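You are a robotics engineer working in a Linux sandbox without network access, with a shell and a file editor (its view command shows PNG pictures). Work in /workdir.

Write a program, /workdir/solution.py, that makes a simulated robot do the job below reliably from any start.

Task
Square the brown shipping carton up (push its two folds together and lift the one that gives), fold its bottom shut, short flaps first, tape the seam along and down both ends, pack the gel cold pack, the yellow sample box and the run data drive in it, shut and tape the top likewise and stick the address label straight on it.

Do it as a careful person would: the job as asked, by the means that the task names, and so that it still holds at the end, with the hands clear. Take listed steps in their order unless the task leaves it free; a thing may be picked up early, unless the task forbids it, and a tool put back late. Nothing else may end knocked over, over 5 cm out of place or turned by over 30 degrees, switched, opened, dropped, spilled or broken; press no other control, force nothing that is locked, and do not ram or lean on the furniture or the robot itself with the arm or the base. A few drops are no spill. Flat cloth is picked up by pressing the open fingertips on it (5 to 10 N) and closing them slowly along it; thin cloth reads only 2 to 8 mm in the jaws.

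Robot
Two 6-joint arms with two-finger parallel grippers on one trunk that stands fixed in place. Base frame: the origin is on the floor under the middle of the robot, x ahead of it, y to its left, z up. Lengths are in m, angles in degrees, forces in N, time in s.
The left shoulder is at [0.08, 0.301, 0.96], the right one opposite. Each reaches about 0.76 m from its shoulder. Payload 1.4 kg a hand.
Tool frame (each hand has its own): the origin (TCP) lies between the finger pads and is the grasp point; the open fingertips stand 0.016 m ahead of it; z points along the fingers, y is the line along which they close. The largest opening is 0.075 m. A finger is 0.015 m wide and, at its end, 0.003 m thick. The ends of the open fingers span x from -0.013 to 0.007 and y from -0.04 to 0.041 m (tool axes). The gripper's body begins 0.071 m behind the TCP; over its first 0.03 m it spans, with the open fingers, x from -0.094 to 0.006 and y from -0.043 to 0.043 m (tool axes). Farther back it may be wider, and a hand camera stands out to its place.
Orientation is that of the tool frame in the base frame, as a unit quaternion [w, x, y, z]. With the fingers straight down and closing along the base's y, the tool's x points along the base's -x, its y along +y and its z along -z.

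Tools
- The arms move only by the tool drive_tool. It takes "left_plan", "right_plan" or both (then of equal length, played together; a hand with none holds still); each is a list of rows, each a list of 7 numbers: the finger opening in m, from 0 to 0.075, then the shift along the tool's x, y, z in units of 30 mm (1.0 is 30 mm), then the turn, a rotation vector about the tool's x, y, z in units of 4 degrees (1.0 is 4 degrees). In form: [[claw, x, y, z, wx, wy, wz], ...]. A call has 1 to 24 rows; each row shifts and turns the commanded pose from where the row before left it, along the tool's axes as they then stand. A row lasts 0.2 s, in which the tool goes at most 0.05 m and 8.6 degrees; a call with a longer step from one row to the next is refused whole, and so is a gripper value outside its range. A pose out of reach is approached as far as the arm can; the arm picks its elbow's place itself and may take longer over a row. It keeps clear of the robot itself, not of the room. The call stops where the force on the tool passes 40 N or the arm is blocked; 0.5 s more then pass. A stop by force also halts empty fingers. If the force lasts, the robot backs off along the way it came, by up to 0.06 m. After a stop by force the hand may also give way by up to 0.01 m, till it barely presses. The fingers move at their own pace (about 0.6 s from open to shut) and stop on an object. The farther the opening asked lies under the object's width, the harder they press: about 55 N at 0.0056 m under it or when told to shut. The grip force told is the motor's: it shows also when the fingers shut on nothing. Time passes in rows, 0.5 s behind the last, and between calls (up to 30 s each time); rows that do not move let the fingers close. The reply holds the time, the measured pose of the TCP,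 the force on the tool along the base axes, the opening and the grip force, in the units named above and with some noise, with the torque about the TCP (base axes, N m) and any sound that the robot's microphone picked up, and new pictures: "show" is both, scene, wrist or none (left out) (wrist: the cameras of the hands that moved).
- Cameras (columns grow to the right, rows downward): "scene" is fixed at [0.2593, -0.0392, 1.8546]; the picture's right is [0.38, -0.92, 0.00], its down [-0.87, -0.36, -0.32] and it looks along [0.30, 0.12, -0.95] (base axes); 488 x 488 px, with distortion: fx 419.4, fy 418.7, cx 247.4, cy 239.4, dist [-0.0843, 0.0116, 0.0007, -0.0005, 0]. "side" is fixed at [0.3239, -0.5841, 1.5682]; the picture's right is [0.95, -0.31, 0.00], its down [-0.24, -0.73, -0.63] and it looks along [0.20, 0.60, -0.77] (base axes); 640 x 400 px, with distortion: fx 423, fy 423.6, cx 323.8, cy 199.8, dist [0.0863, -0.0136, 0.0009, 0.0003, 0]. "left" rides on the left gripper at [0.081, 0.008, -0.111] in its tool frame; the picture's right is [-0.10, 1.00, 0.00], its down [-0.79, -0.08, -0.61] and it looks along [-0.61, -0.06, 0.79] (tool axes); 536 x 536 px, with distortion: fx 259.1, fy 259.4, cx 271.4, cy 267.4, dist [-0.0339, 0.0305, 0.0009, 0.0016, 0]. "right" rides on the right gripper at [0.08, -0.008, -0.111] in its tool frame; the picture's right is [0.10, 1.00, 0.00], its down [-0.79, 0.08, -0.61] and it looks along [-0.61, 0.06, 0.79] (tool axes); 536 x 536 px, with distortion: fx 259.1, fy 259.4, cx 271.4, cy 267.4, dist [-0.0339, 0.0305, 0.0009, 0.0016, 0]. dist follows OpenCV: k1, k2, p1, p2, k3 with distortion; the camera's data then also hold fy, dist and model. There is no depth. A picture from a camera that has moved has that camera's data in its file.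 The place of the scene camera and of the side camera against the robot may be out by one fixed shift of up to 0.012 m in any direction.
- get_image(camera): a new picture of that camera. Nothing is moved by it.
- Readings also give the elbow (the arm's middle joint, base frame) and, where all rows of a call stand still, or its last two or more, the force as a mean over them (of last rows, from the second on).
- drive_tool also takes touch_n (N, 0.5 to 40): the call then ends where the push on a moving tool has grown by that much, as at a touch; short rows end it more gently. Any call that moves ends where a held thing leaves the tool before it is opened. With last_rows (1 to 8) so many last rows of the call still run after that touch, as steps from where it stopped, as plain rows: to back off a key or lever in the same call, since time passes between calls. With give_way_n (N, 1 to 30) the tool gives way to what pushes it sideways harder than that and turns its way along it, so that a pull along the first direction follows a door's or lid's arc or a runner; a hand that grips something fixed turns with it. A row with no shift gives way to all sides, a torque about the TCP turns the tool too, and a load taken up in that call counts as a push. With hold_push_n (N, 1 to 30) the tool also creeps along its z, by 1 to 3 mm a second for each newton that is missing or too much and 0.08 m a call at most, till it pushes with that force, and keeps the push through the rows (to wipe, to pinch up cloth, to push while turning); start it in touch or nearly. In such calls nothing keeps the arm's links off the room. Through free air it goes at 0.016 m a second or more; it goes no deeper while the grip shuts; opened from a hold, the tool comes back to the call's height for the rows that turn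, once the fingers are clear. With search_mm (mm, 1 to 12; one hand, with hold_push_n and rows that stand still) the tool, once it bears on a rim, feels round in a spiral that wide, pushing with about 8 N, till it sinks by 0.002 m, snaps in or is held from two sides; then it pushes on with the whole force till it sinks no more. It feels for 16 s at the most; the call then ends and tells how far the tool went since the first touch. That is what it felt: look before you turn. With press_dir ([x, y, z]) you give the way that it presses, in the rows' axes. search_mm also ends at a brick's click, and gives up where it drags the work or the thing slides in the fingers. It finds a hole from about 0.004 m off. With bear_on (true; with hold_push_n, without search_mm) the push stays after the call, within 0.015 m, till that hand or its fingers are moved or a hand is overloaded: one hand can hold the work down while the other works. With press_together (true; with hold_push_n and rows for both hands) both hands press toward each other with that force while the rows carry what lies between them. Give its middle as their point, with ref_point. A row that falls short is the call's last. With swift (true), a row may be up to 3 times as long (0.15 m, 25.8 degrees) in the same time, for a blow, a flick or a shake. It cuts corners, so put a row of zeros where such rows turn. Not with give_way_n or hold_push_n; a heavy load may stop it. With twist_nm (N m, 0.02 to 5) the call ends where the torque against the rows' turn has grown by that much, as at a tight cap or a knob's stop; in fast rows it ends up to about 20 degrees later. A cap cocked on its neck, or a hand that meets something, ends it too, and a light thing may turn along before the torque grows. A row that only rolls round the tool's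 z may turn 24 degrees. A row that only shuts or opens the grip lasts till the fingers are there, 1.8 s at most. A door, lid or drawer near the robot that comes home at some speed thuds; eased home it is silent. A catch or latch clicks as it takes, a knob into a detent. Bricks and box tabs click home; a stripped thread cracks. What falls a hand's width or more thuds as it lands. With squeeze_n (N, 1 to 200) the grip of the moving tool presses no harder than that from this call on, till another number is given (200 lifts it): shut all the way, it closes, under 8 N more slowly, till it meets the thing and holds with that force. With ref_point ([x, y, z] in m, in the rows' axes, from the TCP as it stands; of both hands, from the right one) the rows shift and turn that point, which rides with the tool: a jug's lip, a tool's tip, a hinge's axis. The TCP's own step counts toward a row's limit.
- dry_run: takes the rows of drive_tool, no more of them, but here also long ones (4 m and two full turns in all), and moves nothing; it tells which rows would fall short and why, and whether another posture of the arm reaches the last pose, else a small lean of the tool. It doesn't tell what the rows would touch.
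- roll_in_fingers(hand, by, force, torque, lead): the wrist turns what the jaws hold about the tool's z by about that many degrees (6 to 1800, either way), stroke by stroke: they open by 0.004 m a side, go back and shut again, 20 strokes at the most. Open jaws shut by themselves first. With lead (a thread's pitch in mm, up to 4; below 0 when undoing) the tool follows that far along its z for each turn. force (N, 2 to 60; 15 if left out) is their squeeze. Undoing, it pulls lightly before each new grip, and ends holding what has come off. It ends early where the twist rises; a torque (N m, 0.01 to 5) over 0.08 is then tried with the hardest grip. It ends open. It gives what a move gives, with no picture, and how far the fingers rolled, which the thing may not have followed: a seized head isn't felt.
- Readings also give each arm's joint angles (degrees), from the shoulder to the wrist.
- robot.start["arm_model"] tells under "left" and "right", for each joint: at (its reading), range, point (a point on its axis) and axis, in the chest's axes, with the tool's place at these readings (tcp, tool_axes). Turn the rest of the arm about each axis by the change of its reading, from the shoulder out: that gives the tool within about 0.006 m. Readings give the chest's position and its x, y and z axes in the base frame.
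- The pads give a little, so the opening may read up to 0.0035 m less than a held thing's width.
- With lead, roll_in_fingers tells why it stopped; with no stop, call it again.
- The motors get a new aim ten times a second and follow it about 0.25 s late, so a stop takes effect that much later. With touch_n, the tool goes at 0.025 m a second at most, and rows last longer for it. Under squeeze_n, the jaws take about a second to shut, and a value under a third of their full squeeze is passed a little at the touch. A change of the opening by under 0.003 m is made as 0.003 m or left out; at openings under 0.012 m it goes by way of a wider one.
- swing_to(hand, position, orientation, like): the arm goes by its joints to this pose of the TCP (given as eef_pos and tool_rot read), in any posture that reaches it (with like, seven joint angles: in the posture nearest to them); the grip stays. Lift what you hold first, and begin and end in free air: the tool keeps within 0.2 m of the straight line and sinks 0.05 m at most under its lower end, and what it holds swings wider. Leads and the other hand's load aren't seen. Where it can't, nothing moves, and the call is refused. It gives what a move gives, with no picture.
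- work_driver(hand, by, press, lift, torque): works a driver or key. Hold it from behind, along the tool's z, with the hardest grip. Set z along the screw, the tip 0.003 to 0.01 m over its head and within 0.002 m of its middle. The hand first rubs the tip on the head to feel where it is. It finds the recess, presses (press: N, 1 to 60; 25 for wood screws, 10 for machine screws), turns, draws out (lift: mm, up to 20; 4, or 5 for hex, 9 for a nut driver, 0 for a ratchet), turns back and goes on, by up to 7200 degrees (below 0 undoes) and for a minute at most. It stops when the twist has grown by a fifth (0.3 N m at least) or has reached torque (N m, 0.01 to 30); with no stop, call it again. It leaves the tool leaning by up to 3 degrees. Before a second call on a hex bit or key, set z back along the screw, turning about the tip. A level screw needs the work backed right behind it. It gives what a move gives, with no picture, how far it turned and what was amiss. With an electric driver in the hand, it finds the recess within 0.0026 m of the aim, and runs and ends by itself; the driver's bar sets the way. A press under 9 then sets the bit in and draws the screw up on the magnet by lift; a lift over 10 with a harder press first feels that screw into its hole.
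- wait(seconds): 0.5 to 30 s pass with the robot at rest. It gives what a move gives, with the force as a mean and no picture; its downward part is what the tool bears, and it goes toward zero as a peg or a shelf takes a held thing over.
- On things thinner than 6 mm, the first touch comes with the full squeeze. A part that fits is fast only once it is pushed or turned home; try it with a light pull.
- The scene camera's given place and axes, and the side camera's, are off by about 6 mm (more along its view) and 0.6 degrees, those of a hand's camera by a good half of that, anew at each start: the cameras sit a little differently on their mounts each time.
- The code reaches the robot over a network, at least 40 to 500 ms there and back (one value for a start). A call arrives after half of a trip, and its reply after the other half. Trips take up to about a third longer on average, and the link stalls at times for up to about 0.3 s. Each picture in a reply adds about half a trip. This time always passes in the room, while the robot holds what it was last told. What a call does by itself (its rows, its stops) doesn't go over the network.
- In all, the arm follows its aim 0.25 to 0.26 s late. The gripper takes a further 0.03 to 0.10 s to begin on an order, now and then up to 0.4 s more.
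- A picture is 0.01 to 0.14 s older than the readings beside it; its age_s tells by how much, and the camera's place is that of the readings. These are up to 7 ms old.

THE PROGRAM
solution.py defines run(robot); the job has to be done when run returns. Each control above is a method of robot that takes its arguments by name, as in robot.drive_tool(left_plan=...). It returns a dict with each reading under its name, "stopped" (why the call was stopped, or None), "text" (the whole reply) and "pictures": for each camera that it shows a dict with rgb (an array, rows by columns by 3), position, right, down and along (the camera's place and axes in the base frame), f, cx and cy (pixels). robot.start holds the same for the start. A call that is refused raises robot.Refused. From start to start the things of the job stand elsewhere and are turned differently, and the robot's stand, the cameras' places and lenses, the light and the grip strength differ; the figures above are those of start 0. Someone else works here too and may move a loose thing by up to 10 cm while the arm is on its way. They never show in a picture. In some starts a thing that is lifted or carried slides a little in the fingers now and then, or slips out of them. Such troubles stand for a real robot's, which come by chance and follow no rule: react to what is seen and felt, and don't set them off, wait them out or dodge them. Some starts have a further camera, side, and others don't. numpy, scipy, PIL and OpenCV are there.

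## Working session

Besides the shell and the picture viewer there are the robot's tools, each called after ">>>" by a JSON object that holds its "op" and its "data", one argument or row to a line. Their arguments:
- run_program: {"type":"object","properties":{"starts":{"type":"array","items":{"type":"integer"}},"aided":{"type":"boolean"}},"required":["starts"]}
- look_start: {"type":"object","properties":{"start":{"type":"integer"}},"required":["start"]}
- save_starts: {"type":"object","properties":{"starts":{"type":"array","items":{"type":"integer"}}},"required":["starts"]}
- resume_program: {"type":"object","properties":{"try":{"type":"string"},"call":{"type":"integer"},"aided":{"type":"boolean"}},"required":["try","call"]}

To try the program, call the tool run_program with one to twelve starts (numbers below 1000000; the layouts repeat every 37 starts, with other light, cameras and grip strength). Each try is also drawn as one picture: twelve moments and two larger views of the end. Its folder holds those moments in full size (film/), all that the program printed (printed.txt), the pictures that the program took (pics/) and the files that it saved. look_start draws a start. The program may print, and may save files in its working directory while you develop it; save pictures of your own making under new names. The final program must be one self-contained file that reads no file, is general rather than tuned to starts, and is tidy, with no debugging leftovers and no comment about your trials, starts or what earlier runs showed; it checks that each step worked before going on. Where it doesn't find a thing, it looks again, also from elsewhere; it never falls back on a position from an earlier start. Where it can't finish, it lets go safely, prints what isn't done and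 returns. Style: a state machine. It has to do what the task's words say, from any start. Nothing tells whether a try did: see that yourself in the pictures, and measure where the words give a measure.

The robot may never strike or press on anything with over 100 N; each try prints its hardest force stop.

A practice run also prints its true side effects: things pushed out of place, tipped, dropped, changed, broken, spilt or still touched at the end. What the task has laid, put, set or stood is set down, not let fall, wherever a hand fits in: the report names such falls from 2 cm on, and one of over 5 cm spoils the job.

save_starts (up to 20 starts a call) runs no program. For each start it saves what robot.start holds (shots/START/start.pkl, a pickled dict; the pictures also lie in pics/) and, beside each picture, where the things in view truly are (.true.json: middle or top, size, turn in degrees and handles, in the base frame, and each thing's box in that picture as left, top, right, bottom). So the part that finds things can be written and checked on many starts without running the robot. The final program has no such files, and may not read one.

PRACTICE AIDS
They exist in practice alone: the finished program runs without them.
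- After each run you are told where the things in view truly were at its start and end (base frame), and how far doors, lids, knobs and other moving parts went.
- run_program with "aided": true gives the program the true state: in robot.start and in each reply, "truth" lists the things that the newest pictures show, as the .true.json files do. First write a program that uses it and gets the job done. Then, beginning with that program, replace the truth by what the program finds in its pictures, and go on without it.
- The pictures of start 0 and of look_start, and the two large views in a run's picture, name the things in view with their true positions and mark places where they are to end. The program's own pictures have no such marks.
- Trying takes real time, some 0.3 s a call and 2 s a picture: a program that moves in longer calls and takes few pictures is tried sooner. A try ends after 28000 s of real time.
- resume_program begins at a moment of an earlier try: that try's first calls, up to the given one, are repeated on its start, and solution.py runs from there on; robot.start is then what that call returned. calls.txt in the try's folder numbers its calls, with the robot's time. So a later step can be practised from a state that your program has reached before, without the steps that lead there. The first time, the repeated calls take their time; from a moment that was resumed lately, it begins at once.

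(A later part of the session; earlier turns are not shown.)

>>> {"op": "run_program", "data": {
  "starts": [305,306,307,308,309,310,311,312,313,314,315,316]
}}

```text
start 305: the program ran to its end; ended at 1275 s after 794 calls; force stops 0; side effects: none; picture: runs/129_start305/film.png
truly, at the start (base frame, m): brown shipping carton middle [0.45, -0.016, 0.742], turned -91.0 degrees; gel cold pack middle [0.51, 0.203, 0.757], turned 25.0 degrees; brown shipping carton inside top [0.406, -0.015, 0.828], turned -91.0 degrees; yellow sample box middle [0.481, 0.29, 0.765], turned 21.0 degrees; run data drive middle [0.453, 0.378, 0.754], turned 17.0 degrees; address label middle [0.33, -0.529, 0.821], turned -94.0 degrees; brown shipping carton back bottom flap middle [0.353, -0.184, 0.752], turned to 0.0 degrees (shut 90.0, open 0.0); brown shipping carton front bottom flap middle [0.356, -0.014, 0.742], turned to 0.0 degrees (shut 90.0, open 0.0); brown shipping carton left bottom flap middle [0.361, 0.021, 0.749], turned to 0.0 degrees (shut 90.0, open 0.0); brown shipping carton right bottom flap middle [0.356, -0.219, 0.745], turned to -0.0 degrees (shut 90.0, open 0.0); brown shipping carton back wall middle [0.447, -0.185, 0.752], turned to 178.0 degrees (shut 90.0, open 0.0); brown shipping carton left wall middle [0.451, 0.019, 0.749], turned to 2.0 degrees (shut 90.0, open 0.0); brown shipping carton back top flap middle [0.54, -0.187, 0.752], turned to 0.0 degrees (shut 90.0, open 0.0); brown shipping carton front top flap middle [0.544, -0.018, 0.742], turned to 0.0 degrees (shut 90.0, open 0.0); brown shipping carton left top flap middle [0.541, 0.018, 0.749], turned to 0.0 degrees (shut 90.0, open 0.0); blue tape gun middle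 [0.384, -0.378, 0.774], turned 6.0 degrees
truly, at the end (base frame, m): brown shipping carton middle [0.481, 0.063, 0.792], turned -38.0 degrees; address label middle [0.401, -0.035, 0.845], turned 52.0 degrees; label feeder middle [0.36, -0.546, 0.782], turned -92.0 degrees; packing tool board middle [0.391, -0.47, 0.742], turned -92.0 degrees; blue tape gun middle [0.385, -0.379, 0.774], turned 7.0 degrees
truly, parts that move: brown shipping carton back bottom flap turns from 90 (shut) to 0 (open) degrees: 0 at the start, -8.8 to 90.3 on the way, 90 at the end; brown shipping carton front bottom flap turns from 90 (shut) to 0 (open) degrees: 0 at the start, 0 to 90.3 on the way, 90 at the end; brown shipping carton left bottom flap turns from 90 (shut) to 0 (open) degrees: 0 at the start, 0 to 153.5 on the way, 89.7 at the end; brown shipping carton right bottom flap turns from 90 (shut) to 0 (open) degrees: -0 at the start, -0 to 154.6 on the way, 89.7 at the end; brown shipping carton back wall turns from 90 (shut) to 0 (open) degrees: 178 at the start, 45 to 178 on the way, 91.6 at the end; brown shipping carton left wall turns from 90 (shut) to 0 (open) degrees: 2 at the start, 2 to 125.8 on the way, 88.4 at the end; brown shipping carton back top flap turns from 90 (shut) to 0 (open) degrees: 0 at the start, 0 to 90.3 on the way, 90.2 at the end; brown shipping carton front top flap turns from 90 (shut) to 0 (open) degrees: 0 at the start, -0.1 to 90.3 on the way, 90.2 at the end
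The carton is packed, taped and labelled.

start 306: the program ran to its end; ended at 1400 s after 744 calls; force stops 0; side effects: none; picture: runs/129_start306/film.png
truly, at the start (base frame, m): brown shipping carton middle [0.51, 0.068, 0.742], turned -92.0 degrees; gel cold pack middle [0.471, 0.462, 0.757], turned 176.0 degrees; brown shipping carton inside top [0.466, 0.069, 0.828], turned -92.0 degrees; yellow sample box middle [0.454, 0.372, 0.765], turned 173.0 degrees; run data drive middle [0.438, 0.281, 0.754], turned 169.0 degrees; address label middle [0.503, -0.495, 0.821], turned -87.0 degrees; brown shipping carton back bottom flap middle [0.412, -0.099, 0.752], turned to 0.0 degrees (shut 90.0, open 0.0); brown shipping carton right bottom flap middle [0.415, -0.134, 0.745], turned to -0.0 degrees (shut 90.0, open 0.0); brown shipping carton front bottom flap middle [0.417, 0.071, 0.742], turned to 0.0 degrees (shut 90.0, open 0.0); brown shipping carton left bottom flap middle [0.421, 0.106, 0.749], turned to 0.0 degrees (shut 90.0, open 0.0); outgoing goods board middle [0.454, 0.372, 0.742], turned 170.0 degrees; brown shipping carton back wall middle [0.506, -0.102, 0.752], turned to 178.0 degrees (shut 90.0, open 0.0); brown shipping carton left wall middle [0.511, 0.103, 0.749], turned to 2.0 degrees (shut 90.0, open 0.0); brown shipping carton back top flap middle [0.599, -0.104, 0.752], turned to 0.0 degrees (shut 90.0, open 0.0); brown shipping carton front top flap middle [0.604, 0.066, 0.742], turned to 0.0 degrees (shut 90.0, open 0.0); brown shipping carton left top flap middle [0.601, 0.101, 0.749], turned to 0.0 degrees (shut 90.0, open 0.0)
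truly, at the end (base frame, m): brown shipping carton middle [0.538, 0.044, 0.792], turned -56.0 degrees; address label middle [0.431, -0.028, 0.845], turned 34.0 degrees; outgoing goods board middle [0.455, 0.375, 0.742], turned 171.0 degrees; label feeder middle [0.528, -0.496, 0.782], turned -86.0 degrees
truly, parts that move: brown shipping carton back bottom flap turns from 90 (shut) to 0 (open) degrees: 0 at the start, -8.2 to 90.3 on the way, 90 at the end; brown shipping carton right bottom flap turns from 90 (shut) to 0 (open) degrees: -0 at the start, -0 to 156.7 on the way, 89.7 at the end; brown shipping carton front bottom flap turns from 90 (shut) to 0 (open) degrees: 0 at the start, 0 to 90.3 on the way, 90 at the end; brown shipping carton left bottom flap turns from 90 (shut) to 0 (open) degrees: 0 at the start, 0 to 153.8 on the way, 89.7 at the end; brown shipping carton back wall turns from 90 (shut) to 0 (open) degrees: 178 at the start, 45 to 178 on the way, 92.2 at the end; brown shipping carton left wall turns from 90 (shut) to 0 (open) degrees: 2 at the start, 2 to 135 on the way, 87.8 at the end; brown shipping carton back top flap turns from 90 (shut) to 0 (open) degrees: 0 at the start, 0 to 90.4 on the way, 90.2 at the end; brown shipping carton front top flap turns from 90 (shut) to 0 (open) degrees: 0 at the start, 0 to 90.1 on the way, 90 at the end
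The carton is packed, taped and labelled.

start 307: the program ran to its end; ended at 1107 s after 788 calls; force stops 0; side effects: none; picture: runs/129_start307/film.png
truly, at the start (base frame, m): brown shipping carton middle [0.512, -0.052, 0.742], turned -85.0 degrees; gel cold pack middle [0.627, 0.291, 0.757], turned 97.0 degrees; brown shipping carton inside top [0.468, -0.056, 0.828], turned -85.0 degrees; yellow sample box middle [0.535, 0.291, 0.765], turned 93.0 degrees; run data drive middle [0.443, 0.29, 0.754], turned 89.0 degrees; address label middle [0.408, -0.567, 0.821], turned -96.0 degrees; brown shipping carton left bottom flap middle [0.419, -0.026, 0.749], turned to 0.0 degrees (shut 90.0, open 0.0); brown shipping carton back bottom flap middle [0.434, -0.23, 0.752], turned to 0.0 degrees (shut 90.0, open 0.0); brown shipping carton front bottom flap middle [0.419, -0.061, 0.742], turned to 0.0 degrees (shut 90.0, open 0.0); brown shipping carton left wall middle [0.509, -0.017, 0.749], turned to 2.0 degrees (shut 90.0, open 0.0); brown shipping carton right bottom flap middle [0.441, -0.265, 0.745], turned to -0.0 degrees (shut 90.0, open 0.0); outgoing goods board middle [0.535, 0.291, 0.742], turned 90.0 degrees; brown shipping carton back wall middle [0.528, -0.221, 0.752], turned to 178.0 degrees (shut 90.0, open 0.0); brown shipping carton left top flap middle [0.598, -0.009, 0.749], turned to 0.0 degrees (shut 90.0, open 0.0); brown shipping carton front top flap middle [0.605, -0.044, 0.742], turned to 0.0 degrees (shut 90.0, open 0.0); blue tape gun middle [0.467, -0.418, 0.774], turned 4.0 degrees
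truly, at the end (base frame, m): brown shipping carton middle [0.543, 0.038, 0.792], turned -49.0 degrees; address label middle [0.438, -0.048, 0.845], turned 43.0 degrees; label feeder middle [0.436, -0.573, 0.782], turned -96.0 degrees; packing tool board middle [0.471, -0.499, 0.742], turned -95.0 degrees; blue tape gun middle [0.465, -0.422, 0.774], turned 5.0 degrees
truly, parts that move: brown shipping carton left bottom flap turns from 90 (shut) to 0 (open) degrees: 0 at the start, 0 to 156.9 on the way, 89.9 at the end; brown shipping carton back bottom flap turns from 90 (shut) to 0 (open) degrees: 0 at the start, -8.8 to 90.3 on the way, 90 at the end; brown shipping carton front bottom flap turns from 90 (shut) to 0 (open) degrees: 0 at the start, 0 to 90.3 on the way, 90 at the end; brown shipping carton left wall turns from 90 (shut) to 0 (open) degrees: 2 at the start, 2 to 135 on the way, 88.9 at the end; brown shipping carton right bottom flap turns from 90 (shut) to 0 (open) degrees: -0 at the start, -0 to 155.7 on the way, 89.7 at the end; brown shipping carton back wall turns from 90 (shut) to 0 (open) degrees: 178 at the start, 45 to 178 on the way, 91.1 at the end; brown shipping carton left top flap turns from 90 (shut) to 0 (open) degrees: 0 at the start, 0 to 153 on the way, 89.9 at the end; brown shipping carton front top flap turns from 90 (shut) to 0 (open) degrees: 0 at the start, -0.3 to 90 on the way, 90 at the end
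The carton is packed, taped and labelled.

start 308: the program ran to its end; ended at 1206 s after 775 calls; force stops 0; side effects: none; picture: runs/129_start308/film.png
truly, at the start (base frame, m): brown shipping carton middle [0.446, 0.044, 0.742], turned -96.0 degrees; gel cold pack middle [0.386, 0.306, 0.757], turned -87.0 degrees; brown shipping carton inside top [0.401, 0.048, 0.828], turned -96.0 degrees; yellow sample box middle [0.478, 0.301, 0.765], turned -90.0 degrees; run data drive middle [0.57, 0.296, 0.754], turned -94.0 degrees; address label middle [0.345, -0.465, 0.821], turned -99.0 degrees; brown shipping carton back bottom flap middle [0.336, -0.116, 0.752], turned to 0.0 degrees (shut 90.0, open 0.0); brown shipping carton front bottom flap middle [0.352, 0.053, 0.742], turned to 0.0 degrees (shut 90.0, open 0.0); brown shipping carton back wall middle [0.429, -0.125, 0.752], turned to 178.0 degrees (shut 90.0, open 0.0); brown shipping carton left bottom flap middle [0.359, 0.088, 0.749], turned to 0.0 degrees (shut 90.0, open 0.0); brown shipping carton left wall middle [0.449, 0.079, 0.749], turned to 2.0 degrees (shut 90.0, open 0.0); brown shipping carton back top flap middle [0.522, -0.134, 0.752], turned to 0.0 degrees (shut 90.0, open 0.0); outgoing goods board middle [0.478, 0.301, 0.742], turned -93.0 degrees; blue tape gun middle [0.412, -0.32, 0.774], turned 1.0 degrees; brown shipping carton front top flap middle [0.539, 0.035, 0.742], turned to 0.0 degrees (shut 90.0, open 0.0); brown shipping carton left top flap middle [0.538, 0.07, 0.749], turned to 0.0 degrees (shut 90.0, open 0.0)
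truly, at the end (base frame, m): brown shipping carton middle [0.492, 0.049, 0.792], turned -50.0 degrees; address label middle [0.389, -0.037, 0.845], turned 42.0 degrees; label feeder middle [0.375, -0.474, 0.782], turned -102.0 degrees; packing tool board middle [0.412, -0.402, 0.742], turned -99.0 degrees; blue tape gun middle [0.412, -0.319, 0.774], turned 1.0 degrees
truly, parts that move: brown shipping carton back bottom flap turns from 90 (shut) to 0 (open) degrees: 0 at the start, -8.5 to 90.3 on the way, 90 at the end; brown shipping carton front bottom flap turns from 90 (shut) to 0 (open) degrees: 0 at the start, 0 to 90.3 on the way, 90 at the end; brown shipping carton back wall turns from 90 (shut) to 0 (open) degrees: 178 at the start, 45 to 178 on the way, 92.3 at the end; brown shipping carton left bottom flap turns from 90 (shut) to 0 (open) degrees: 0 at the start, 0 to 153.9 on the way, 89.7 at the end; brown shipping carton left wall turns from 90 (shut) to 0 (open) degrees: 2 at the start, 2 to 127.2 on the way, 87.7 at the end; brown shipping carton back top flap turns from 90 (shut) to 0 (open) degrees: 0 at the start, 0 to 90.3 on the way, 90.2 at the end; brown shipping carton front top flap turns from 90 (shut) to 0 (open) degrees: 0 at the start, 0 to 90.3 on the way, 90.2 at the end; brown shipping carton left top flap turns from 90 (shut) to 0 (open) degrees: 0 at the start, 0 to 155 on the way, 89.9 at the end
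The carton is packed, taped and labelled.

start 309: the program ran to its end; ended at 1220 s after 759 calls; force stops 0; side effects: none; picture: runs/129_start309/film.png
truly, at the start (base frame, m): brown shipping carton middle [0.381, 0.032, 0.742], turned -72.0 degrees; gel cold pack middle [0.509, 0.318, 0.757], turned 48.0 degrees; brown shipping carton inside top [0.339, 0.018, 0.828], turned -72.0 degrees; yellow sample box middle [0.449, 0.387, 0.765], turned 44.0 degrees; run data drive middle [0.388, 0.456, 0.754], turned 40.0 degrees; address label middle [0.375, -0.491, 0.821], turned -92.0 degrees; label feeder middle [0.401, -0.492, 0.782], turned -92.0 degrees; blue tape gun middle [0.424, -0.338, 0.774], turned 8.0 degrees; packing tool board middle [0.432, -0.418, 0.742], turned -92.0 degrees; brown shipping carton right bottom flap middle [0.358, -0.191, 0.745], turned to -0.0 degrees (shut 90.0, open 0.0); outgoing goods board middle [0.449, 0.387, 0.742], turned 41.0 degrees; brown shipping carton back bottom flap middle [0.344, -0.159, 0.752], turned to 0.0 degrees (shut 90.0, open 0.0); brown shipping carton back wall middle [0.433, -0.13, 0.752], turned to 178.0 degrees (shut 90.0, open 0.0); brown shipping carton right top flap middle [0.529, -0.136, 0.745], turned to -0.0 degrees (shut 90.0, open 0.0); brown shipping carton back top flap middle [0.522, -0.101, 0.752], turned to 0.0 degrees (shut 90.0, open 0.0)
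truly, at the end (base frame, m): brown shipping carton middle [0.555, 0.004, 0.792], turned -56.0 degrees; address label middle [0.451, -0.071, 0.845], turned 34.0 degrees; label feeder middle [0.401, -0.493, 0.782], turned -92.0 degrees; packing tool board middle [0.432, -0.418, 0.742], turned -92.0 degrees; outgoing goods board middle [0.449, 0.387, 0.742], turned 41.0 degrees; blue tape gun middle [0.424, -0.338, 0.774], turned 8.0 degrees
truly, parts that move: brown shipping carton right bottom flap turns from 90 (shut) to 0 (open) degrees: -0 at the start, -0 to 156.1 on the way, 89.7 at the end; brown shipping carton back bottom flap turns from 90 (shut) to 0 (open) degrees: 0 at the start, -8.1 to 90.3 on the way, 90 at the end; brown shipping carton back wall turns from 90 (shut) to 0 (open) degrees: 178 at the start, 45 to 178 on the way, 92.3 at the end; brown shipping carton right top flap turns from 90 (shut) to 0 (open) degrees: -0 at the start, -0 to 152.3 on the way, 91.9 at the end; brown shipping carton back top flap turns from 90 (shut) to 0 (open) degrees: 0 at the start, 0 to 90.3 on the way, 90.1 at the end; brown shipping carton left wall turns from 90 (shut) to 0 (open) degrees: 2 at the start, 2 to 135 on the way, 87.7 at the end; brown shipping carton left bottom flap turns from 90 (shut) to 0 (open) degrees: 0 at the start, 0 to 159.2 on the way, 89.7 at the end; brown shipping carton front bottom flap turns from 90 (shut) to 0 (open) degrees: 0 at the start, 0 to 90.3 on the way, 90 at the end
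The carton is packed, taped and labelled.

start 310: the program ran to its end; ended at 1217 s after 754 calls; force stops 0; side effects: none; picture: runs/129_start310/film.png
truly, at the start (base frame, m): brown shipping carton middle [0.39, 0.223, 0.742], turned -66.0 degrees; gel cold pack middle [0.412, 0.591, 0.757], turned 136.0 degrees; brown shipping carton inside top [0.349, 0.205, 0.828], turned -66.0 degrees; yellow sample box middle [0.341, 0.533, 0.765], turned 132.0 degrees; run data drive middle [0.27, 0.474, 0.754], turned 129.0 degrees; address label middle [0.406, -0.328, 0.821], turned -83.0 degrees; brown shipping carton back bottom flap middle [0.373, 0.029, 0.752], turned to 0.0 degrees (shut 90.0, open 0.0); brown shipping carton right bottom flap middle [0.391, -0.001, 0.745], turned to -0.0 degrees (shut 90.0, open 0.0); brown shipping carton front bottom flap middle [0.304, 0.185, 0.742], turned to 0.0 degrees (shut 90.0, open 0.0); brown shipping carton left bottom flap middle [0.293, 0.218, 0.749], turned to 0.0 degrees (shut 90.0, open 0.0); outgoing goods board middle [0.341, 0.533, 0.742], turned 129.0 degrees; brown shipping carton left wall middle [0.376, 0.255, 0.749], turned to 2.0 degrees (shut 90.0, open 0.0); brown shipping carton back wall middle [0.459, 0.068, 0.752], turned to 178.0 degrees (shut 90.0, open 0.0); brown shipping carton left top flap middle [0.458, 0.291, 0.749], turned to 0.0 degrees (shut 90.0, open 0.0); brown shipping carton front top flap middle [0.476, 0.261, 0.742], turned to 0.0 degrees (shut 90.0, open 0.0); blue tape gun middle [0.43, -0.17, 0.774], turned 17.0 degrees
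truly, at the end (base frame, m): brown shipping carton middle [0.51, 0.132, 0.792], turned -36.0 degrees; address label middle [0.435, 0.029, 0.845], turned 54.0 degrees; outgoing goods board middle [0.341, 0.533, 0.742], turned 129.0 degrees; label feeder middle [0.396, -0.287, 0.782], turned -87.0 degrees
truly, parts that move: brown shipping carton back bottom flap turns from 90 (shut) to 0 (open) degrees: 0 at the start, -8.5 to 90.3 on the way, 90 at the end; brown shipping carton right bottom flap turns from 90 (shut) to 0 (open) degrees: -0 at the start, -0 to 155 on the way, 89.7 at the end; brown shipping carton front bottom flap turns from 90 (shut) to 0 (open) degrees: 0 at the start, 0 to 90.3 on the way, 90 at the end; brown shipping carton left bottom flap turns from 90 (shut) to 0 (open) degrees: 0 at the start, 0 to 153.4 on the way, 89.7 at the end; brown shipping carton left wall turns from 90 (shut) to 0 (open) degrees: 2 at the start, 2 to 127.2 on the way, 89.8 at the end; brown shipping carton back wall turns from 90 (shut) to 0 (open) degrees: 178 at the start, 45 to 178 on the way, 90.2 at the end; brown shipping carton left top flap turns from 90 (shut) to 0 (open) degrees: 0 at the start, 0 to 155.3 on the way, 90.2 at the end; brown shipping carton front top flap turns from 90 (shut) to 0 (open) degrees: 0 at the start, -1.8 to 90.3 on the way, 90.2 at the end
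The carton is packed, taped and labelled.

start 311: the program ran to its end; ended at 1132 s after 751 calls; force stops 0; side effects: none; picture: runs/129_start311/film.png
truly, at the start (base frame, m): brown shipping carton middle [0.516, 0.061, 0.742], turned -77.0 degrees; gel cold pack middle [0.528, 0.516, 0.757], turned -168.0 degrees; brown shipping carton inside top [0.473, 0.051, 0.828], turned -77.0 degrees; yellow sample box middle [0.537, 0.425, 0.765], turned -171.0 degrees; run data drive middle [0.546, 0.333, 0.754], turned -175.0 degrees; address label middle [0.501, -0.457, 0.821], turned -87.0 degrees; brown shipping carton front bottom flap middle [0.425, 0.04, 0.742], turned to 0.0 degrees (shut 90.0, open 0.0); brown shipping carton left bottom flap middle [0.421, 0.075, 0.749], turned to 0.0 degrees (shut 90.0, open 0.0); brown shipping carton back bottom flap middle [0.463, -0.125, 0.752], turned to 0.0 degrees (shut 90.0, open 0.0); brown shipping carton right bottom flap middle [0.475, -0.159, 0.745], turned to -0.0 degrees (shut 90.0, open 0.0); brown shipping carton left wall middle [0.508, 0.096, 0.749], turned to 2.0 degrees (shut 90.0, open 0.0); brown shipping carton back wall middle [0.554, -0.104, 0.752], turned to 178.0 degrees (shut 90.0, open 0.0); outgoing goods board middle [0.537, 0.425, 0.742], turned -174.0 degrees; brown shipping carton left top flap middle [0.596, 0.116, 0.749], turned to 0.0 degrees (shut 90.0, open 0.0); brown shipping carton front top flap middle [0.608, 0.083, 0.742], turned to 0.0 degrees (shut 90.0, open 0.0); blue tape gun middle [0.535, -0.301, 0.774], turned 13.0 degrees
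truly, at the end (base frame, m): brown shipping carton middle [0.483, 0.119, 0.792], turned -40.0 degrees; address label middle [0.4, 0.02, 0.845], turned 48.0 degrees; label feeder middle [0.528, -0.457, 0.782], turned -87.0 degrees; outgoing goods board middle [0.537, 0.425, 0.742], turned -174.0 degrees
truly, parts that move: brown shipping carton front bottom flap turns from 90 (shut) to 0 (open) degrees: 0 at the start, 0 to 90.3 on the way, 90 at the end; brown shipping carton left bottom flap turns from 90 (shut) to 0 (open) degrees: 0 at the start, 0 to 154.1 on the way, 89.7 at the end; brown shipping carton back bottom flap turns from 90 (shut) to 0 (open) degrees: 0 at the start, -8.4 to 90.3 on the way, 90 at the end; brown shipping carton right bottom flap turns from 90 (shut) to 0 (open) degrees: -0 at the start, -0 to 158.2 on the way, 89.7 at the end; brown shipping carton left wall turns from 90 (shut) to 0 (open) degrees: 2 at the start, 2 to 125.7 on the way, 87.7 at the end; brown shipping carton back wall turns from 90 (shut) to 0 (open) degrees: 178 at the start, 45 to 178 on the way, 92.3 at the end; brown shipping carton left top flap turns from 90 (shut) to 0 (open) degrees: 0 at the start, 0 to 154.7 on the way, 89.9 at the end; brown shipping carton front top flap turns from 90 (shut) to 0 (open) degrees: 0 at the start, 0 to 90.3 on the way, 90.2 at the end
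The carton is packed, taped and labelled.

start 312: the program ran to its end; ended at 1081 s after 751 calls; force stops 0; side effects: none; picture: runs/129_start312/film.png
truly, at the start (base frame, m): brown shipping carton middle [0.534, 0.075, 0.742], turned -93.0 degrees; gel cold pack middle [0.571, 0.456, 0.757], turned 151.0 degrees; brown shipping carton inside top [0.49, 0.078, 0.828], turned -93.0 degrees; yellow sample box middle [0.518, 0.381, 0.765], turned 147.0 degrees; run data drive middle [0.464, 0.307, 0.754], turned 144.0 degrees; address label middle [0.44, -0.512, 0.821], turned -98.0 degrees; brown shipping carton back bottom flap middle [0.431, -0.089, 0.752], turned to 0.0 degrees (shut 90.0, open 0.0); brown shipping carton right bottom flap middle [0.433, -0.124, 0.745], turned to -0.0 degrees (shut 90.0, open 0.0); brown shipping carton front bottom flap middle [0.441, 0.081, 0.742], turned to 0.0 degrees (shut 90.0, open 0.0); brown shipping carton left bottom flap middle [0.447, 0.115, 0.749], turned to 0.0 degrees (shut 90.0, open 0.0); brown shipping carton back wall middle [0.525, -0.094, 0.752], turned to 178.0 degrees (shut 90.0, open 0.0); brown shipping carton left wall middle [0.536, 0.11, 0.749], turned to 2.0 degrees (shut 90.0, open 0.0); brown shipping carton back top flap middle [0.619, -0.1, 0.752], turned to 0.0 degrees (shut 90.0, open 0.0); brown shipping carton right top flap middle [0.613, -0.134, 0.745], turned to -0.0 degrees (shut 90.0, open 0.0); outgoing goods board middle [0.518, 0.381, 0.742], turned 144.0 degrees; blue tape gun middle [0.506, -0.366, 0.774], turned 2.0 degrees
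truly, at the end (base frame, m): brown shipping carton middle [0.51, 0.093, 0.792], turned -46.0 degrees; address label middle [0.417, 0.001, 0.845], turned 45.0 degrees; label feeder middle [0.466, -0.517, 0.782], turned -99.0 degrees; packing tool board middle [0.505, -0.446, 0.742], turned -98.0 degrees; blue tape gun middle [0.505, -0.368, 0.774], turned 2.0 degrees; outgoing goods board middle [0.518, 0.381, 0.742], turned 144.0 degrees
truly, parts that move: brown shipping carton back bottom flap turns from 90 (shut) to 0 (open) degrees: 0 at the start, -8.3 to 90.3 on the way, 90 at the end; brown shipping carton right bottom flap turns from 90 (shut) to 0 (open) degrees: -0 at the start, -0 to 153.8 on the way, 89.7 at the end; brown shipping carton front bottom flap turns from 90 (shut) to 0 (open) degrees: 0 at the start, 0 to 90.3 on the way, 90 at the end; brown shipping carton left bottom flap turns from 90 (shut) to 0 (open) degrees: 0 at the start, 0 to 153 on the way, 89.7 at the end; brown shipping carton back wall turns from 90 (shut) to 0 (open) degrees: 178 at the start, 45 to 178 on the way, 92.3 at the end; brown shipping carton left wall turns from 90 (shut) to 0 (open) degrees: 2 at the start, 2 to 135 on the way, 87.7 at the end; brown shipping carton back top flap turns from 90 (shut) to 0 (open) degrees: 0 at the start, 0 to 90.3 on the way, 90.2 at the end; brown shipping carton right top flap turns from 90 (shut) to 0 (open) degrees: -0 at the start, -0 to 155.1 on the way, 90.7 at the end
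The carton is packed, taped and labelled.

start 313: the program ran to its end; ended at 1110 s after 787 calls; force stops 0; side effects: none; picture: runs/129_start313/film.png
truly, at the start (base frame, m): brown shipping carton middle [0.463, 0.097, 0.742], turned -97.0 degrees; gel cold pack middle [0.388, 0.363, 0.757], turned -80.0 degrees; brown shipping carton inside top [0.419, 0.102, 0.828], turned -97.0 degrees; yellow sample box middle [0.479, 0.368, 0.765], turned -84.0 degrees; run data drive middle [0.571, 0.374, 0.754], turned -87.0 degrees; address label middle [0.382, -0.42, 0.821], turned -89.0 degrees; brown shipping carton back bottom flap middle [0.349, -0.06, 0.752], turned to 0.0 degrees (shut 90.0, open 0.0); brown shipping carton right bottom flap middle [0.349, -0.096, 0.745], turned to -0.0 degrees (shut 90.0, open 0.0); brown shipping carton left bottom flap middle [0.378, 0.143, 0.749], turned to 0.0 degrees (shut 90.0, open 0.0); brown shipping carton back wall middle [0.442, -0.072, 0.752], turned to 178.0 degrees (shut 90.0, open 0.0); brown shipping carton front bottom flap middle [0.37, 0.108, 0.742], turned to 0.0 degrees (shut 90.0, open 0.0); outgoing goods board middle [0.479, 0.368, 0.742], turned -87.0 degrees; brown shipping carton left wall middle [0.467, 0.132, 0.749], turned to 2.0 degrees (shut 90.0, open 0.0); brown shipping carton back top flap middle [0.535, -0.083, 0.752], turned to 0.0 degrees (shut 90.0, open 0.0); blue tape gun middle [0.424, -0.265, 0.774], turned 11.0 degrees; brown shipping carton left top flap middle [0.557, 0.121, 0.749], turned to 0.0 degrees (shut 90.0, open 0.0)
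truly, at the end (base frame, m): brown shipping carton middle [0.497, 0.074, 0.792], turned -45.0 degrees; address label middle [0.404, -0.019, 0.845], turned 45.0 degrees; label feeder middle [0.41, -0.421, 0.782], turned -89.0 degrees; packing tool board middle [0.436, -0.344, 0.742], turned -89.0 degrees; outgoing goods board middle [0.479, 0.368, 0.742], turned -87.0 degrees; blue tape gun middle [0.438, -0.263, 0.774], turned 11.0 degrees
truly, parts that move: brown shipping carton back bottom flap turns from 90 (shut) to 0 (open) degrees: 0 at the start, -8.5 to 90.3 on the way, 90 at the end; brown shipping carton right bottom flap turns from 90 (shut) to 0 (open) degrees: -0 at the start, -0 to 155.2 on the way, 89.7 at the end; brown shipping carton left bottom flap turns from 90 (shut) to 0 (open) degrees: 0 at the start, 0 to 159.6 on the way, 89.7 at the end; brown shipping carton back wall turns from 90 (shut) to 0 (open) degrees: 178 at the start, 45 to 178 on the way, 92.1 at the end; brown shipping carton front bottom flap turns from 90 (shut) to 0 (open) degrees: 0 at the start, 0 to 90.3 on the way, 90 at the end; brown shipping carton left wall turns from 90 (shut) to 0 (open) degrees: 2 at the start, 2 to 125.8 on the way, 87.9 at the end; brown shipping carton back top flap turns from 90 (shut) to 0 (open) degrees: 0 at the start, -0.3 to 90.3 on the way, 90.2 at the end; brown shipping carton left top flap turns from 90 (shut) to 0 (open) degrees: 0 at the start, 0 to 157.2 on the way, 89.9 at the end
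The carton is packed, taped and labelled.

start 314: the program ran to its end; ended at 1234 s after 776 calls; force stops 0; side effects: none; picture: runs/129_start314/film.png
truly, at the start (base frame, m): brown shipping carton middle [0.455, 0.168, 0.742], turned -84.0 degrees; gel cold pack middle [0.545, 0.419, 0.757], turned 86.0 degrees; brown shipping carton inside top [0.411, 0.164, 0.828], turned -84.0 degrees; yellow sample box middle [0.455, 0.436, 0.765], turned 83.0 degrees; run data drive middle [0.364, 0.452, 0.754], turned 79.0 degrees; address label middle [0.398, -0.381, 0.821], turned -88.0 degrees; brown shipping carton back bottom flap middle [0.379, -0.01, 0.752], turned to 0.0 degrees (shut 90.0, open 0.0); brown shipping carton front bottom flap middle [0.362, 0.159, 0.742], turned to 0.0 degrees (shut 90.0, open 0.0); brown shipping carton back wall middle [0.472, -0.001, 0.752], turned to 178.0 degrees (shut 90.0, open 0.0); brown shipping carton left bottom flap middle [0.362, 0.194, 0.749], turned to 0.0 degrees (shut 90.0, open 0.0); brown shipping carton left wall middle [0.452, 0.203, 0.749], turned to 2.0 degrees (shut 90.0, open 0.0); blue tape gun middle [0.437, -0.225, 0.774], turned 12.0 degrees; brown shipping carton back top flap middle [0.565, 0.009, 0.752], turned to 0.0 degrees (shut 90.0, open 0.0); outgoing goods board middle [0.455, 0.436, 0.742], turned 80.0 degrees; brown shipping carton front top flap middle [0.548, 0.178, 0.742], turned to 0.0 degrees (shut 90.0, open 0.0); brown shipping carton left top flap middle [0.541, 0.212, 0.749], turned to 0.0 degrees (shut 90.0, open 0.0)
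truly, at the end (base frame, m): brown shipping carton middle [0.534, 0.064, 0.792], turned -50.0 degrees; address label middle [0.429, -0.016, 0.845], turned 40.0 degrees; label feeder middle [0.425, -0.382, 0.782], turned -87.0 degrees; outgoing goods board middle [0.455, 0.436, 0.742], turned 80.0 degrees; packing tool board middle [0.451, -0.305, 0.742], turned -88.0 degrees
truly, parts that move: brown shipping carton back bottom flap turns from 90 (shut) to 0 (open) degrees: 0 at the start, -8 to 90.3 on the way, 90 at the end; brown shipping carton front bottom flap turns from 90 (shut) to 0 (open) degrees: 0 at the start, 0 to 90.3 on the way, 90 at the end; brown shipping carton back wall turns from 90 (shut) to 0 (open) degrees: 178 at the start, 45 to 178 on the way, 88.6 at the end; brown shipping carton left bottom flap turns from 90 (shut) to 0 (open) degrees: 0 at the start, 0 to 158 on the way, 89.7 at the end; brown shipping carton left wall turns from 90 (shut) to 0 (open) degrees: 2 at the start, 2 to 135 on the way, 91.4 at the end; brown shipping carton back top flap turns from 90 (shut) to 0 (open) degrees: 0 at the start, 0 to 90.3 on the way, 90.2 at the end; brown shipping carton front top flap turns from 90 (shut) to 0 (open) degrees: 0 at the start, -0.1 to 90.3 on the way, 90.2 at the end; brown shipping carton left top flap turns from 90 (shut) to 0 (open) degrees: 0 at the start, 0 to 155.1 on the way, 89.9 at the end
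The carton is packed, taped and labelled.

start 315: the program ran to its end; ended at 1490 s after 824 calls; force stops 0; side effects: none; picture: runs/129_start315/film.png
truly, at the start (base frame, m): brown shipping carton middle [0.488, 0.107, 0.742], turned -83.0 degrees; gel cold pack middle [0.473, 0.35, 0.757], turned 6.0 degrees; brown shipping carton inside top [0.443, 0.102, 0.828], turned -83.0 degrees; yellow sample box middle [0.474, 0.442, 0.765], turned 3.0 degrees; run data drive middle [0.475, 0.534, 0.754], turned -1.0 degrees; address label middle [0.378, -0.414, 0.821], turned -87.0 degrees; brown shipping carton back bottom flap middle [0.415, -0.073, 0.752], turned to 0.0 degrees (shut 90.0, open 0.0); brown shipping carton left bottom flap middle [0.394, 0.131, 0.749], turned to 0.0 degrees (shut 90.0, open 0.0); brown shipping carton front bottom flap middle [0.395, 0.096, 0.742], turned to 0.0 degrees (shut 90.0, open 0.0); brown shipping carton right bottom flap middle [0.423, -0.107, 0.745], turned to -0.0 degrees (shut 90.0, open 0.0); brown shipping carton left wall middle [0.484, 0.142, 0.749], turned to 2.0 degrees (shut 90.0, open 0.0); outgoing goods board middle [0.474, 0.442, 0.742], turned 0.0 degrees; brown shipping carton back wall middle [0.508, -0.062, 0.752], turned to 178.0 degrees (shut 90.0, open 0.0); brown shipping carton left top flap middle [0.573, 0.153, 0.749], turned to 0.0 degrees (shut 90.0, open 0.0); blue tape gun middle [0.414, -0.258, 0.774], turned 13.0 degrees; brown shipping carton front top flap middle [0.581, 0.118, 0.742], turned to 0.0 degrees (shut 90.0, open 0.0)
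truly, at the end (base frame, m): brown shipping carton middle [0.518, 0.056, 0.792], turned -50.0 degrees; address label middle [0.422, -0.027, 0.845], turned 38.0 degrees; label feeder middle [0.406, -0.415, 0.782], turned -88.0 degrees; outgoing goods board middle [0.474, 0.442, 0.742], turned 0.0 degrees; packing tool board middle [0.43, -0.337, 0.742], turned -87.0 degrees; blue tape gun middle [0.415, -0.258, 0.774], turned 13.0 degrees
truly, parts that move: brown shipping carton back bottom flap turns from 90 (shut) to 0 (open) degrees: 0 at the start, -8.1 to 90 on the way, 90 at the end; brown shipping carton left bottom flap turns from 90 (shut) to 0 (open) degrees: 0 at the start, 0 to 157.3 on the way, 89.7 at the end; brown shipping carton front bottom flap turns from 90 (shut) to 0 (open) degrees: 0 at the start, 0 to 90.3 on the way, 90 at the end; brown shipping carton right bottom flap turns from 90 (shut) to 0 (open) degrees: -0 at the start, -0 to 155 on the way, 89.7 at the end; brown shipping carton left wall turns from 90 (shut) to 0 (open) degrees: 2 at the start, 2 to 135 on the way, 89.6 at the end; brown shipping carton back wall turns from 90 (shut) to 0 (open) degrees: 178 at the start, 45 to 178 on the way, 90.4 at the end; brown shipping carton left top flap turns from 90 (shut) to 0 (open) degrees: 0 at the start, 0 to 151.5 on the way, 89.9 at the end; brown shipping carton front top flap turns from 90 (shut) to 0 (open) degrees: 0 at the start, 0 to 90.3 on the way, 90 at the end
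The carton is packed, taped and labelled.

start 316: the program ran to its end; ended at 1379 s after 848 calls; force stops 0; side effects: none; picture: runs/129_start316/film.png
truly, at the start (base frame, m): brown shipping carton middle [0.511, 0.126, 0.742], turned -91.0 degrees; gel cold pack middle [0.623, 0.53, 0.757], turned 127.0 degrees; brown shipping carton inside top [0.466, 0.127, 0.828], turned -91.0 degrees; yellow sample box middle [0.544, 0.483, 0.765], turned 124.0 degrees; run data drive middle [0.465, 0.436, 0.754], turned 120.0 degrees; address label middle [0.475, -0.414, 0.821], turned -91.0 degrees; brown shipping carton back bottom flap middle [0.414, -0.042, 0.752], turned to 0.0 degrees (shut 90.0, open 0.0); brown shipping carton right bottom flap middle [0.417, -0.077, 0.745], turned to -0.0 degrees (shut 90.0, open 0.0); brown shipping carton front bottom flap middle [0.417, 0.128, 0.742], turned to 0.0 degrees (shut 90.0, open 0.0); brown shipping carton back wall middle [0.508, -0.044, 0.752], turned to 178.0 degrees (shut 90.0, open 0.0); brown shipping carton left bottom flap middle [0.422, 0.163, 0.749], turned to 0.0 degrees (shut 90.0, open 0.0); brown shipping carton right wall middle [0.507, -0.079, 0.745], turned to 2.0 degrees (shut 90.0, open 0.0); brown shipping carton left wall middle [0.512, 0.161, 0.749], turned to 2.0 degrees (shut 90.0, open 0.0); brown shipping carton back top flap middle [0.601, -0.046, 0.752], turned to 0.0 degrees (shut 90.0, open 0.0); brown shipping carton right top flap middle [0.597, -0.081, 0.745], turned to -0.0 degrees (shut 90.0, open 0.0); outgoing goods board middle [0.544, 0.483, 0.742], turned 121.0 degrees
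truly, at the end (base frame, m): brown shipping carton middle [0.498, 0.114, 0.792], turned -52.0 degrees; address label middle [0.398, 0.036, 0.845], turned 37.0 degrees; label feeder middle [0.501, -0.415, 0.782], turned -91.0 degrees; outgoing goods board middle [0.544, 0.483, 0.742], turned 121.0 degrees
truly, parts that move: brown shipping carton back bottom flap turns from 90 (shut) to 0 (open) degrees: 0 at the start, -8.6 to 90.3 on the way, 90 at the end; brown shipping carton right bottom flap turns from 90 (shut) to 0 (open) degrees: -0 at the start, -0 to 156.4 on the way, 89.7 at the end; brown shipping carton front bottom flap turns from 90 (shut) to 0 (open) degrees: 0 at the start, 0 to 90.3 on the way, 90 at the end; brown shipping carton back wall turns from 90 (shut) to 0 (open) degrees: 178 at the start, 45 to 178 on the way, 91.1 at the end; brown shipping carton left bottom flap turns from 90 (shut) to 0 (open) degrees: 0 at the start, 0 to 157.9 on the way, 89.7 at the end; brown shipping carton right wall turns from 90 (shut) to 0 (open) degrees: 2 at the start, 2 to 135 on the way, 88.9 at the end; brown shipping carton left wall turns from 90 (shut) to 0 (open) degrees: 2 at the start, 2 to 135 on the way, 88.9 at the end; brown shipping carton back top flap turns from 90 (shut) to 0 (open) degrees: 0 at the start, 0 to 90.3 on the way, 90.2 at the end
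The carton is packed, taped and labelled.
```

```bash
cd /workdir; for d in runs/129_*; do echo $d $(cat $d/printed.txt | tr '\n' ' ') $(ls $d/film | wc -l) $(ls $d/pics/*.png | wc -l); done; ls runs/129_start305 runs/129_start305/film; cat mont.py
```

```text
runs/129_start305 The carton is packed, taped and labelled. 12 256
runs/129_start306 The carton is packed, taped and labelled. 12 255
runs/129_start307 The carton is packed, taped and labelled. 12 272
runs/129_start308 The carton is packed, taped and labelled. 12 263
runs/129_start309 The carton is packed, taped and labelled. 12 256
runs/129_start310 The carton is packed, taped and labelled. 12 248
runs/129_start311 The carton is packed, taped and labelled. 12 256
runs/129_start312 The carton is packed, taped and labelled. 12 254
runs/129_start313 The carton is packed, taped and labelled. 12 274
runs/129_start314 The carton is packed, taped and labelled. 12 258
runs/129_start315 The carton is packed, taped and labelled. 12 285
runs/129_start316 The carton is packed, taped and labelled. 12 287
runs/129_start305:
calls.txt
film
film.png
pics
printed.txt
solution.py

runs/129_start305/film:
00_0s.png
01_126s.png
02_264s.png
03_471s.png
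04_678s.png
05_810s.png
06_874s.png
07_974s.png
08_1122s.png
09_1185s.png
10_1237s.png
11_1275s.png
import sys
from PIL import Image, ImageDraw
def mont(files,out,cols=3,scale=1.0,labels=None):
    ims=[Image.open(f).convert('RGB') if isinstance(f,str) else f for f in files]
    ims=[i.resize((int(i.width*scale),int(i.height*scale)),Image.LANCZOS) for i in ims]
    w=max(i.width for i in ims);h=max(i.height for i in ims)
    rows=(len(ims)+cols-1)//cols
    M=Image.new('RGB',(w*cols,h*rows))
    d=ImageDraw.Draw(M)
    for k,i in enumerate(ims):
        M.paste(i,((k%cols)*w,(k//cols)*h))
        t=labels[k] if labels else (files[k][-28:] if isinstance(files[k],str) else str(k))
        d.rectangle([(k%cols)*w,(k//cols)*h,(k%cols)*w+6*len(t)+4,(k//cols)*h+12],fill=(0,0,0))
        d.text(((k%cols)*w+2,(k//cols)*h),t,fill=(255,255,0))
    M.save(out)
if __name__=='__main__':
    mont(sys.argv[4:],sys.argv[1],int(sys.argv[2]),float(sys.argv[3]))
```

View /workdir/runs/129_start310/film.png

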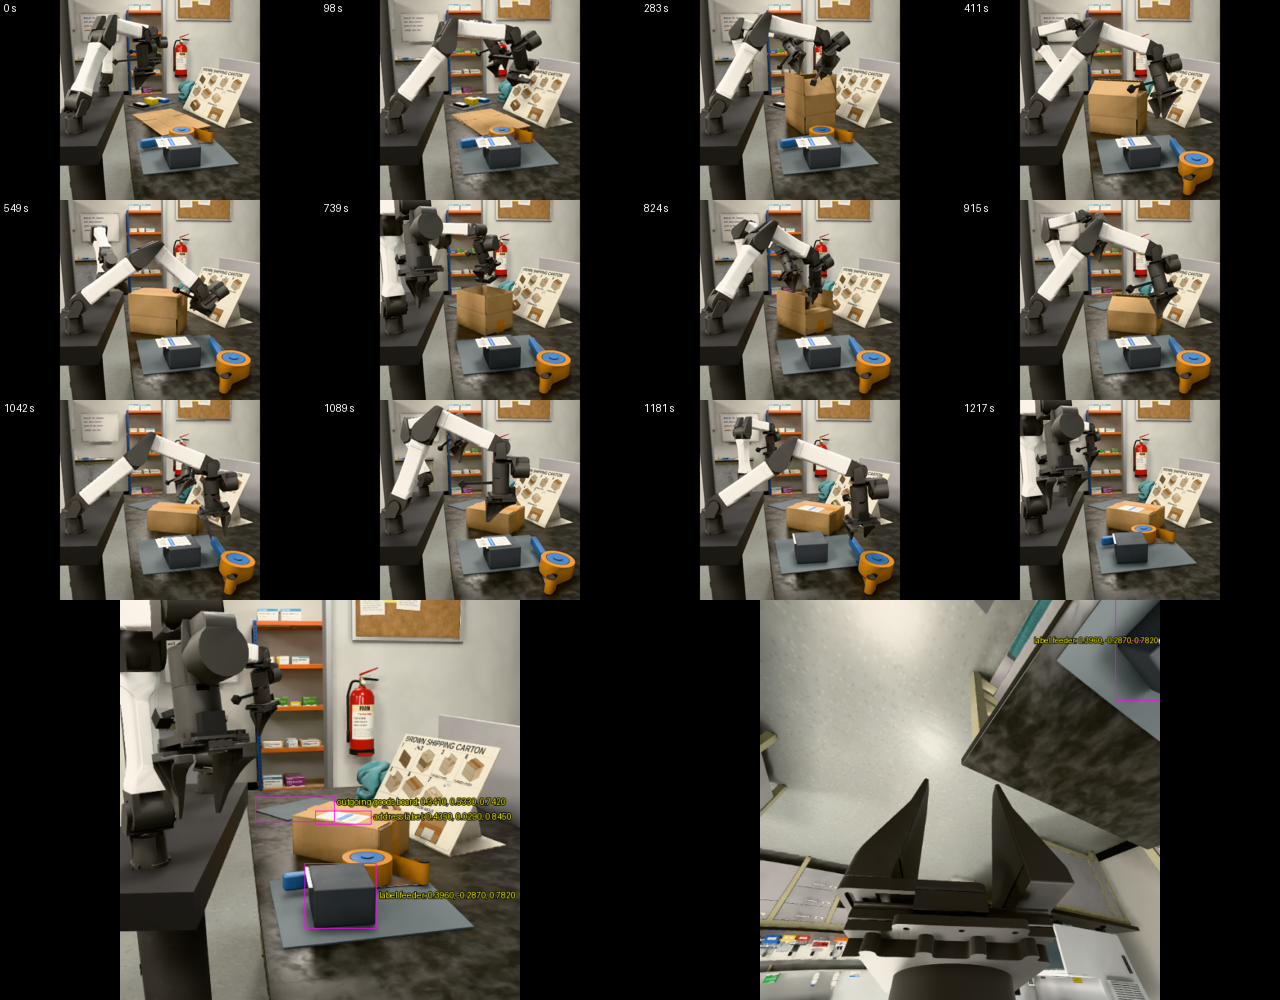

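```bash
cd /workdir && ls runs/129_start310/pics/*.png | tail -50 | xargs -n1 basename | tr '\n' ' '; awk '$2>1080 && $2<1185' runs/129_start310/calls.txt | tr '\n' ';'; awk '/^class Labeller/,0' src/packer.py
```

```text
606_scene.png 607_side.png 608_right.png 614_right.png 617_right.png 620_scene.png 621_side.png 622_left.png 623_right.png 632_right.png 636_right.png 646_right.png 656_right.png 672_right.png 693_left.png 694_right.png 695_scene.png 696_side.png 699_scene.png 700_side.png 701_left.png 702_right.png 713_left.png 714_right.png 715_scene.png 716_side.png 718_right.png 719_scene.png 720_side.png 723_scene.png 724_side.png 725_right.png 738_scene.png 739_side.png 740_right.png 745_left.png 746_scene.png 747_side.png 758_left.png 759_scene.png 760_side.png 763_right.png 764_scene.png 765_side.png 767_scene.png 768_side.png 769_right.png 788_right.png 789_scene.png 790_side.png 675 1083.8 s drive_tool;676 1084.0 s get_image;677 1084.4 s get_image;678 1084.7 s get_image;679 1085.1 s get_image;680 1087.9 s drive_tool;681 1088.1 s get_image;682 1088.5 s get_image;683 1088.9 s get_image;684 1094.7 s drive_tool;685 1097.3 s drive_tool;686 1097.7 s get_image;687 1098.1 s get_image;688 1098.5 s get_image;689 1099.6 s drive_tool;690 1100.6 s drive_tool;691 1102.0 s drive_tool;692 1102.9 s drive_tool;693 1103.9 s drive_tool;694 1106.5 s drive_tool;695 1107.7 s wait;696 1109.1 s drive_tool;697 1110.7 s drive_tool;698 1113.4 s drive_tool;699 1119.2 s drive_tool;700 1121.2 s drive_tool;701 1121.4 s get_image;702 1121.8 s get_image;703 1122.2 s get_image;704 1123.3 s drive_tool;705 1126.5 s drive_tool;706 1127.8 s drive_tool;707 1129.8 s drive_tool;708 1130.2 s get_image;709 1130.5 s get_image;710 1131.0 s get_image;711 1133.2 s drive_tool;712 1135.8 s drive_tool;713 1136.8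 s drive_tool;714 1137.8 s drive_tool;715 1140.2 s drive_tool;716 1145.8 s drive_tool;717 1151.5 s drive_tool;718 1157.0 s drive_tool;719 1162.1 s drive_tool;720 1164.0 s drive_tool;721 1164.3 s get_image;722 1164.7 s get_image;723 1165.1 s get_image;724 1169.5 s drive_tool;725 1175.3 s drive_tool;726 1175.5 s get_image;727 1176.0 s get_image;728 1176.3 s get_image;729 1180.7 s drive_tool;730 1181.0 s get_image;731 1181.3 s get_image;732 1181.7 s get_image;733 1183.1 s drive_tool;734 1184.1 s drive_tool;class Labeller:
    """Lifts the label off its feeder by a corner and sticks it on the near long flap, along the seam."""

    OPTIONS = grid((-75, -62, -88, -50, 62, 50, 75), (68, 60, 52))
    PINCHES = np.array([pose((-0.047, -0.028 * np.sign(yaw), 0), aim(yaw, pitch, 90 * np.sign(yaw))) for yaw, pitch in OPTIONS])
    DABS = ((0.025, 0), (-0.035, 0.018), (-0.035, -0.018), (0.035, -0.018), (0.035, 0.018), (0, 0))

    def __init__(self, bench):
        self.bench, self.arms, self.room = bench, bench.arms, bench.room
        self.pinch = None

    @staticmethod
    def back(T, by, up=0.0):
        """Tool poses drawn back level, against the way that the fingers point."""
        T, way = T.copy(), T[..., :2, 2]
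        T[..., :2, 3] -= by * way / np.linalg.norm(way, axis=-1, keepdims=True)
        return pose(up * UP) @ T

    def plan_draw(self):
        """Rating, the best pinch in the label's frame, and the hand's way: before the label, at it, and off the feeder."""
        F, (yaw, pitch) = moved(self.bench.places["address label"], LABEL_HEIGHT * UP), self.OPTIONS.T
        stacks = [F @ pose((-out, 0, up)) @ self.PINCHES for out, up in ((0, 0), (0.01, 0.02), (0.01, 0.05), (0.01, 0.1))]
        stacks.insert(0, self.back(stacks[0], 0.04))
        value = rate(self.room, "right", stacks, 0.045, touch=("address label",))
        i = np.argmax(np.minimum(value, 0.3) + pitch / 80 - (yaw > 0) / 10 - np.abs(np.abs(yaw) - 70) / 500)
        return value[i], self.PINCHES[i], [stack[i] for stack in stacks]

    @staticmethod
    def seat(pinch):
        return pose((-0.042, 0, TOP), rz(90 * np.sign(pinch[1, 3])))

    def plan(self, box, pinch):
        """Rating, the right hand's pose with the label in its seat, and the left hand's touches with its orientation."""
        room, T = self.room.empty_handed(), box.frame @ self.seat(pinch) @ pinch
        stacks = [self.back(T[None], *shift) for shift in ((0, 0.1), (0, 0.008), (0.05, 0.016))]
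        reach = rate(room, "right", stacks, 0.015, skip=("carton",))[0]
        dabs = [box.touch(apply(self.seat(pinch), (*point, 0)), UP) for point in self.DABS]
        others = [room.posed("right", stacks[i][0]) for i in (1, 2, 2, 2)]
        R, value, _ = candidates(room, "left", dabs[:4], self.arms.at("left")[:3, :3], end_on, others)
        return min(reach, value[0]), T, dabs, R[0]

    def hold(self, pinch):
        self.pinch = pinch
        self.bench.take_up("right", "label", inv(pinch), [(x, 0, z, 0.04) for x, z in ((-0.02, -0.015), (0.015, -0.035))])

    def draw(self):
        """Lift the label till it comes off, at which it slides out and turns a little."""
        arms = self.arms
        self.bench.sight("address label", "right")
        value, pinch, path = self.plan_draw()
        needs(value, "take the label")
        arms.claw["right"] = 0.045
        self.bench.approach({"right": path[0]}, "address label")
        arms.settle({"right": path[0]})
        arms.settle({"right": path[1]})
        arms.grip("right", 0.0, squeeze_n=30)
        arms.hold(0.5)
        self.told('pinched') #D
        for T in path[2:]:
            arms.move({"right": T}, 0.008)
        self.told('out') #D
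        self.hold(pose(1.16 * pinch[:3, 3], rz(-4 * np.sign(pinch[1, 3])) @ pinch[:3, :3]))

    def on_feeder(self):
        place = spot(self.bench.places["address label"])
        return find(self.bench.overview_of("address label"), THINGS["address label"], place, vec(0.03, 0.03, 20)) is not None

    def on_carton(self):
        """The frame in which the label lies on the carton, against that of its seat, or None."""
        B = self.bench.carton.frame
        seat = B @ self.seat(self.pinch)
        for swerve, dip in ((0, 60), (30, 50)):
            views = self.bench.look_at(seat[:3, 3], ["left"], 0.3, swerve, dip) + self.bench.eyes.overview()
            for view in views:
                view.clear &= ~view.cover(apply(B, plate(0.05, 2 * END, TOP)))
            F = find(views, laid_label(np.sign(self.pinch[1, 3])), spot(seat), vec(0.03, 0.02, 30))
            log('label seen', F is not None and spot(inv(seat) @ F), find.last[1], find.last[3]); self.told('true') #D
            if F is not None:
                return inv(on_table(spot(seat))) @ F
        return None

    def lay(self, slack):
        """Let the label down till it lies flat in the parted jaws; it holds only once pressed. Lift it again if it is askew."""
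        arms, (value, T, _, _) = self.arms, self.plan(self.bench.carton, self.pinch)
        needs(value, "stick the label on")
        arms.claw["right"] = 0.0
        self.bench.approach({"right": self.back(T, 0, 0.1)})
        arms.settle({"right": self.back(T, 0, 0.1)})
        arms.move({"right": self.back(T, 0, 0.008)}, 0.008)
        arms.carry("right")
        arms.grip("right", 0.012)
        miss = self.on_carton()
        if miss is not None and (np.abs(spot(miss)) < slack * vec(0.02, 0.006, 3)).all():
            return True
        arms.grip("right", 0.0)
        arms.move({"right": self.back(T, 0, 0.1)}, 0.008)
        self.hold(self.pinch if miss is None else inv(miss) @ self.pinch)
        if miss is None and self.on_feeder():
            self.bench.let_go("right", 0.045)
        return False

    def stick(self):
        """Hold the label down with the left hand while the right one leaves it, then press it on all over."""
        arms, (_, T, dabs, R) = self.arms, self.plan(self.bench.carton, self.pinch)
        arms.claw["left"] = 0.0
        arms.go({"left": dabs[0].off(0.03).pose(R)}, 0.7)
        arms.move({"left": [dabs[0].pose(R), dabs[0].pressed(R, 8)]}, 0.008)
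        if "right" in self.bench.held:
            self.bench.let_go("right", 0.015)
            arms.move({"right": [self.back(T, 0.01, 0.014), self.back(T, 0.05, 0.016)]}, 0.008)
        presses = [[dab.off(0.02).pose(R), dab.pose(R), *[dab.pressed(R, 8)] * 3, dab.pose(R), dab.off(0.02).pose(R)] for dab in dabs]
        arms.move({"left": sum(presses, [])[5:]}, 0.012)
```

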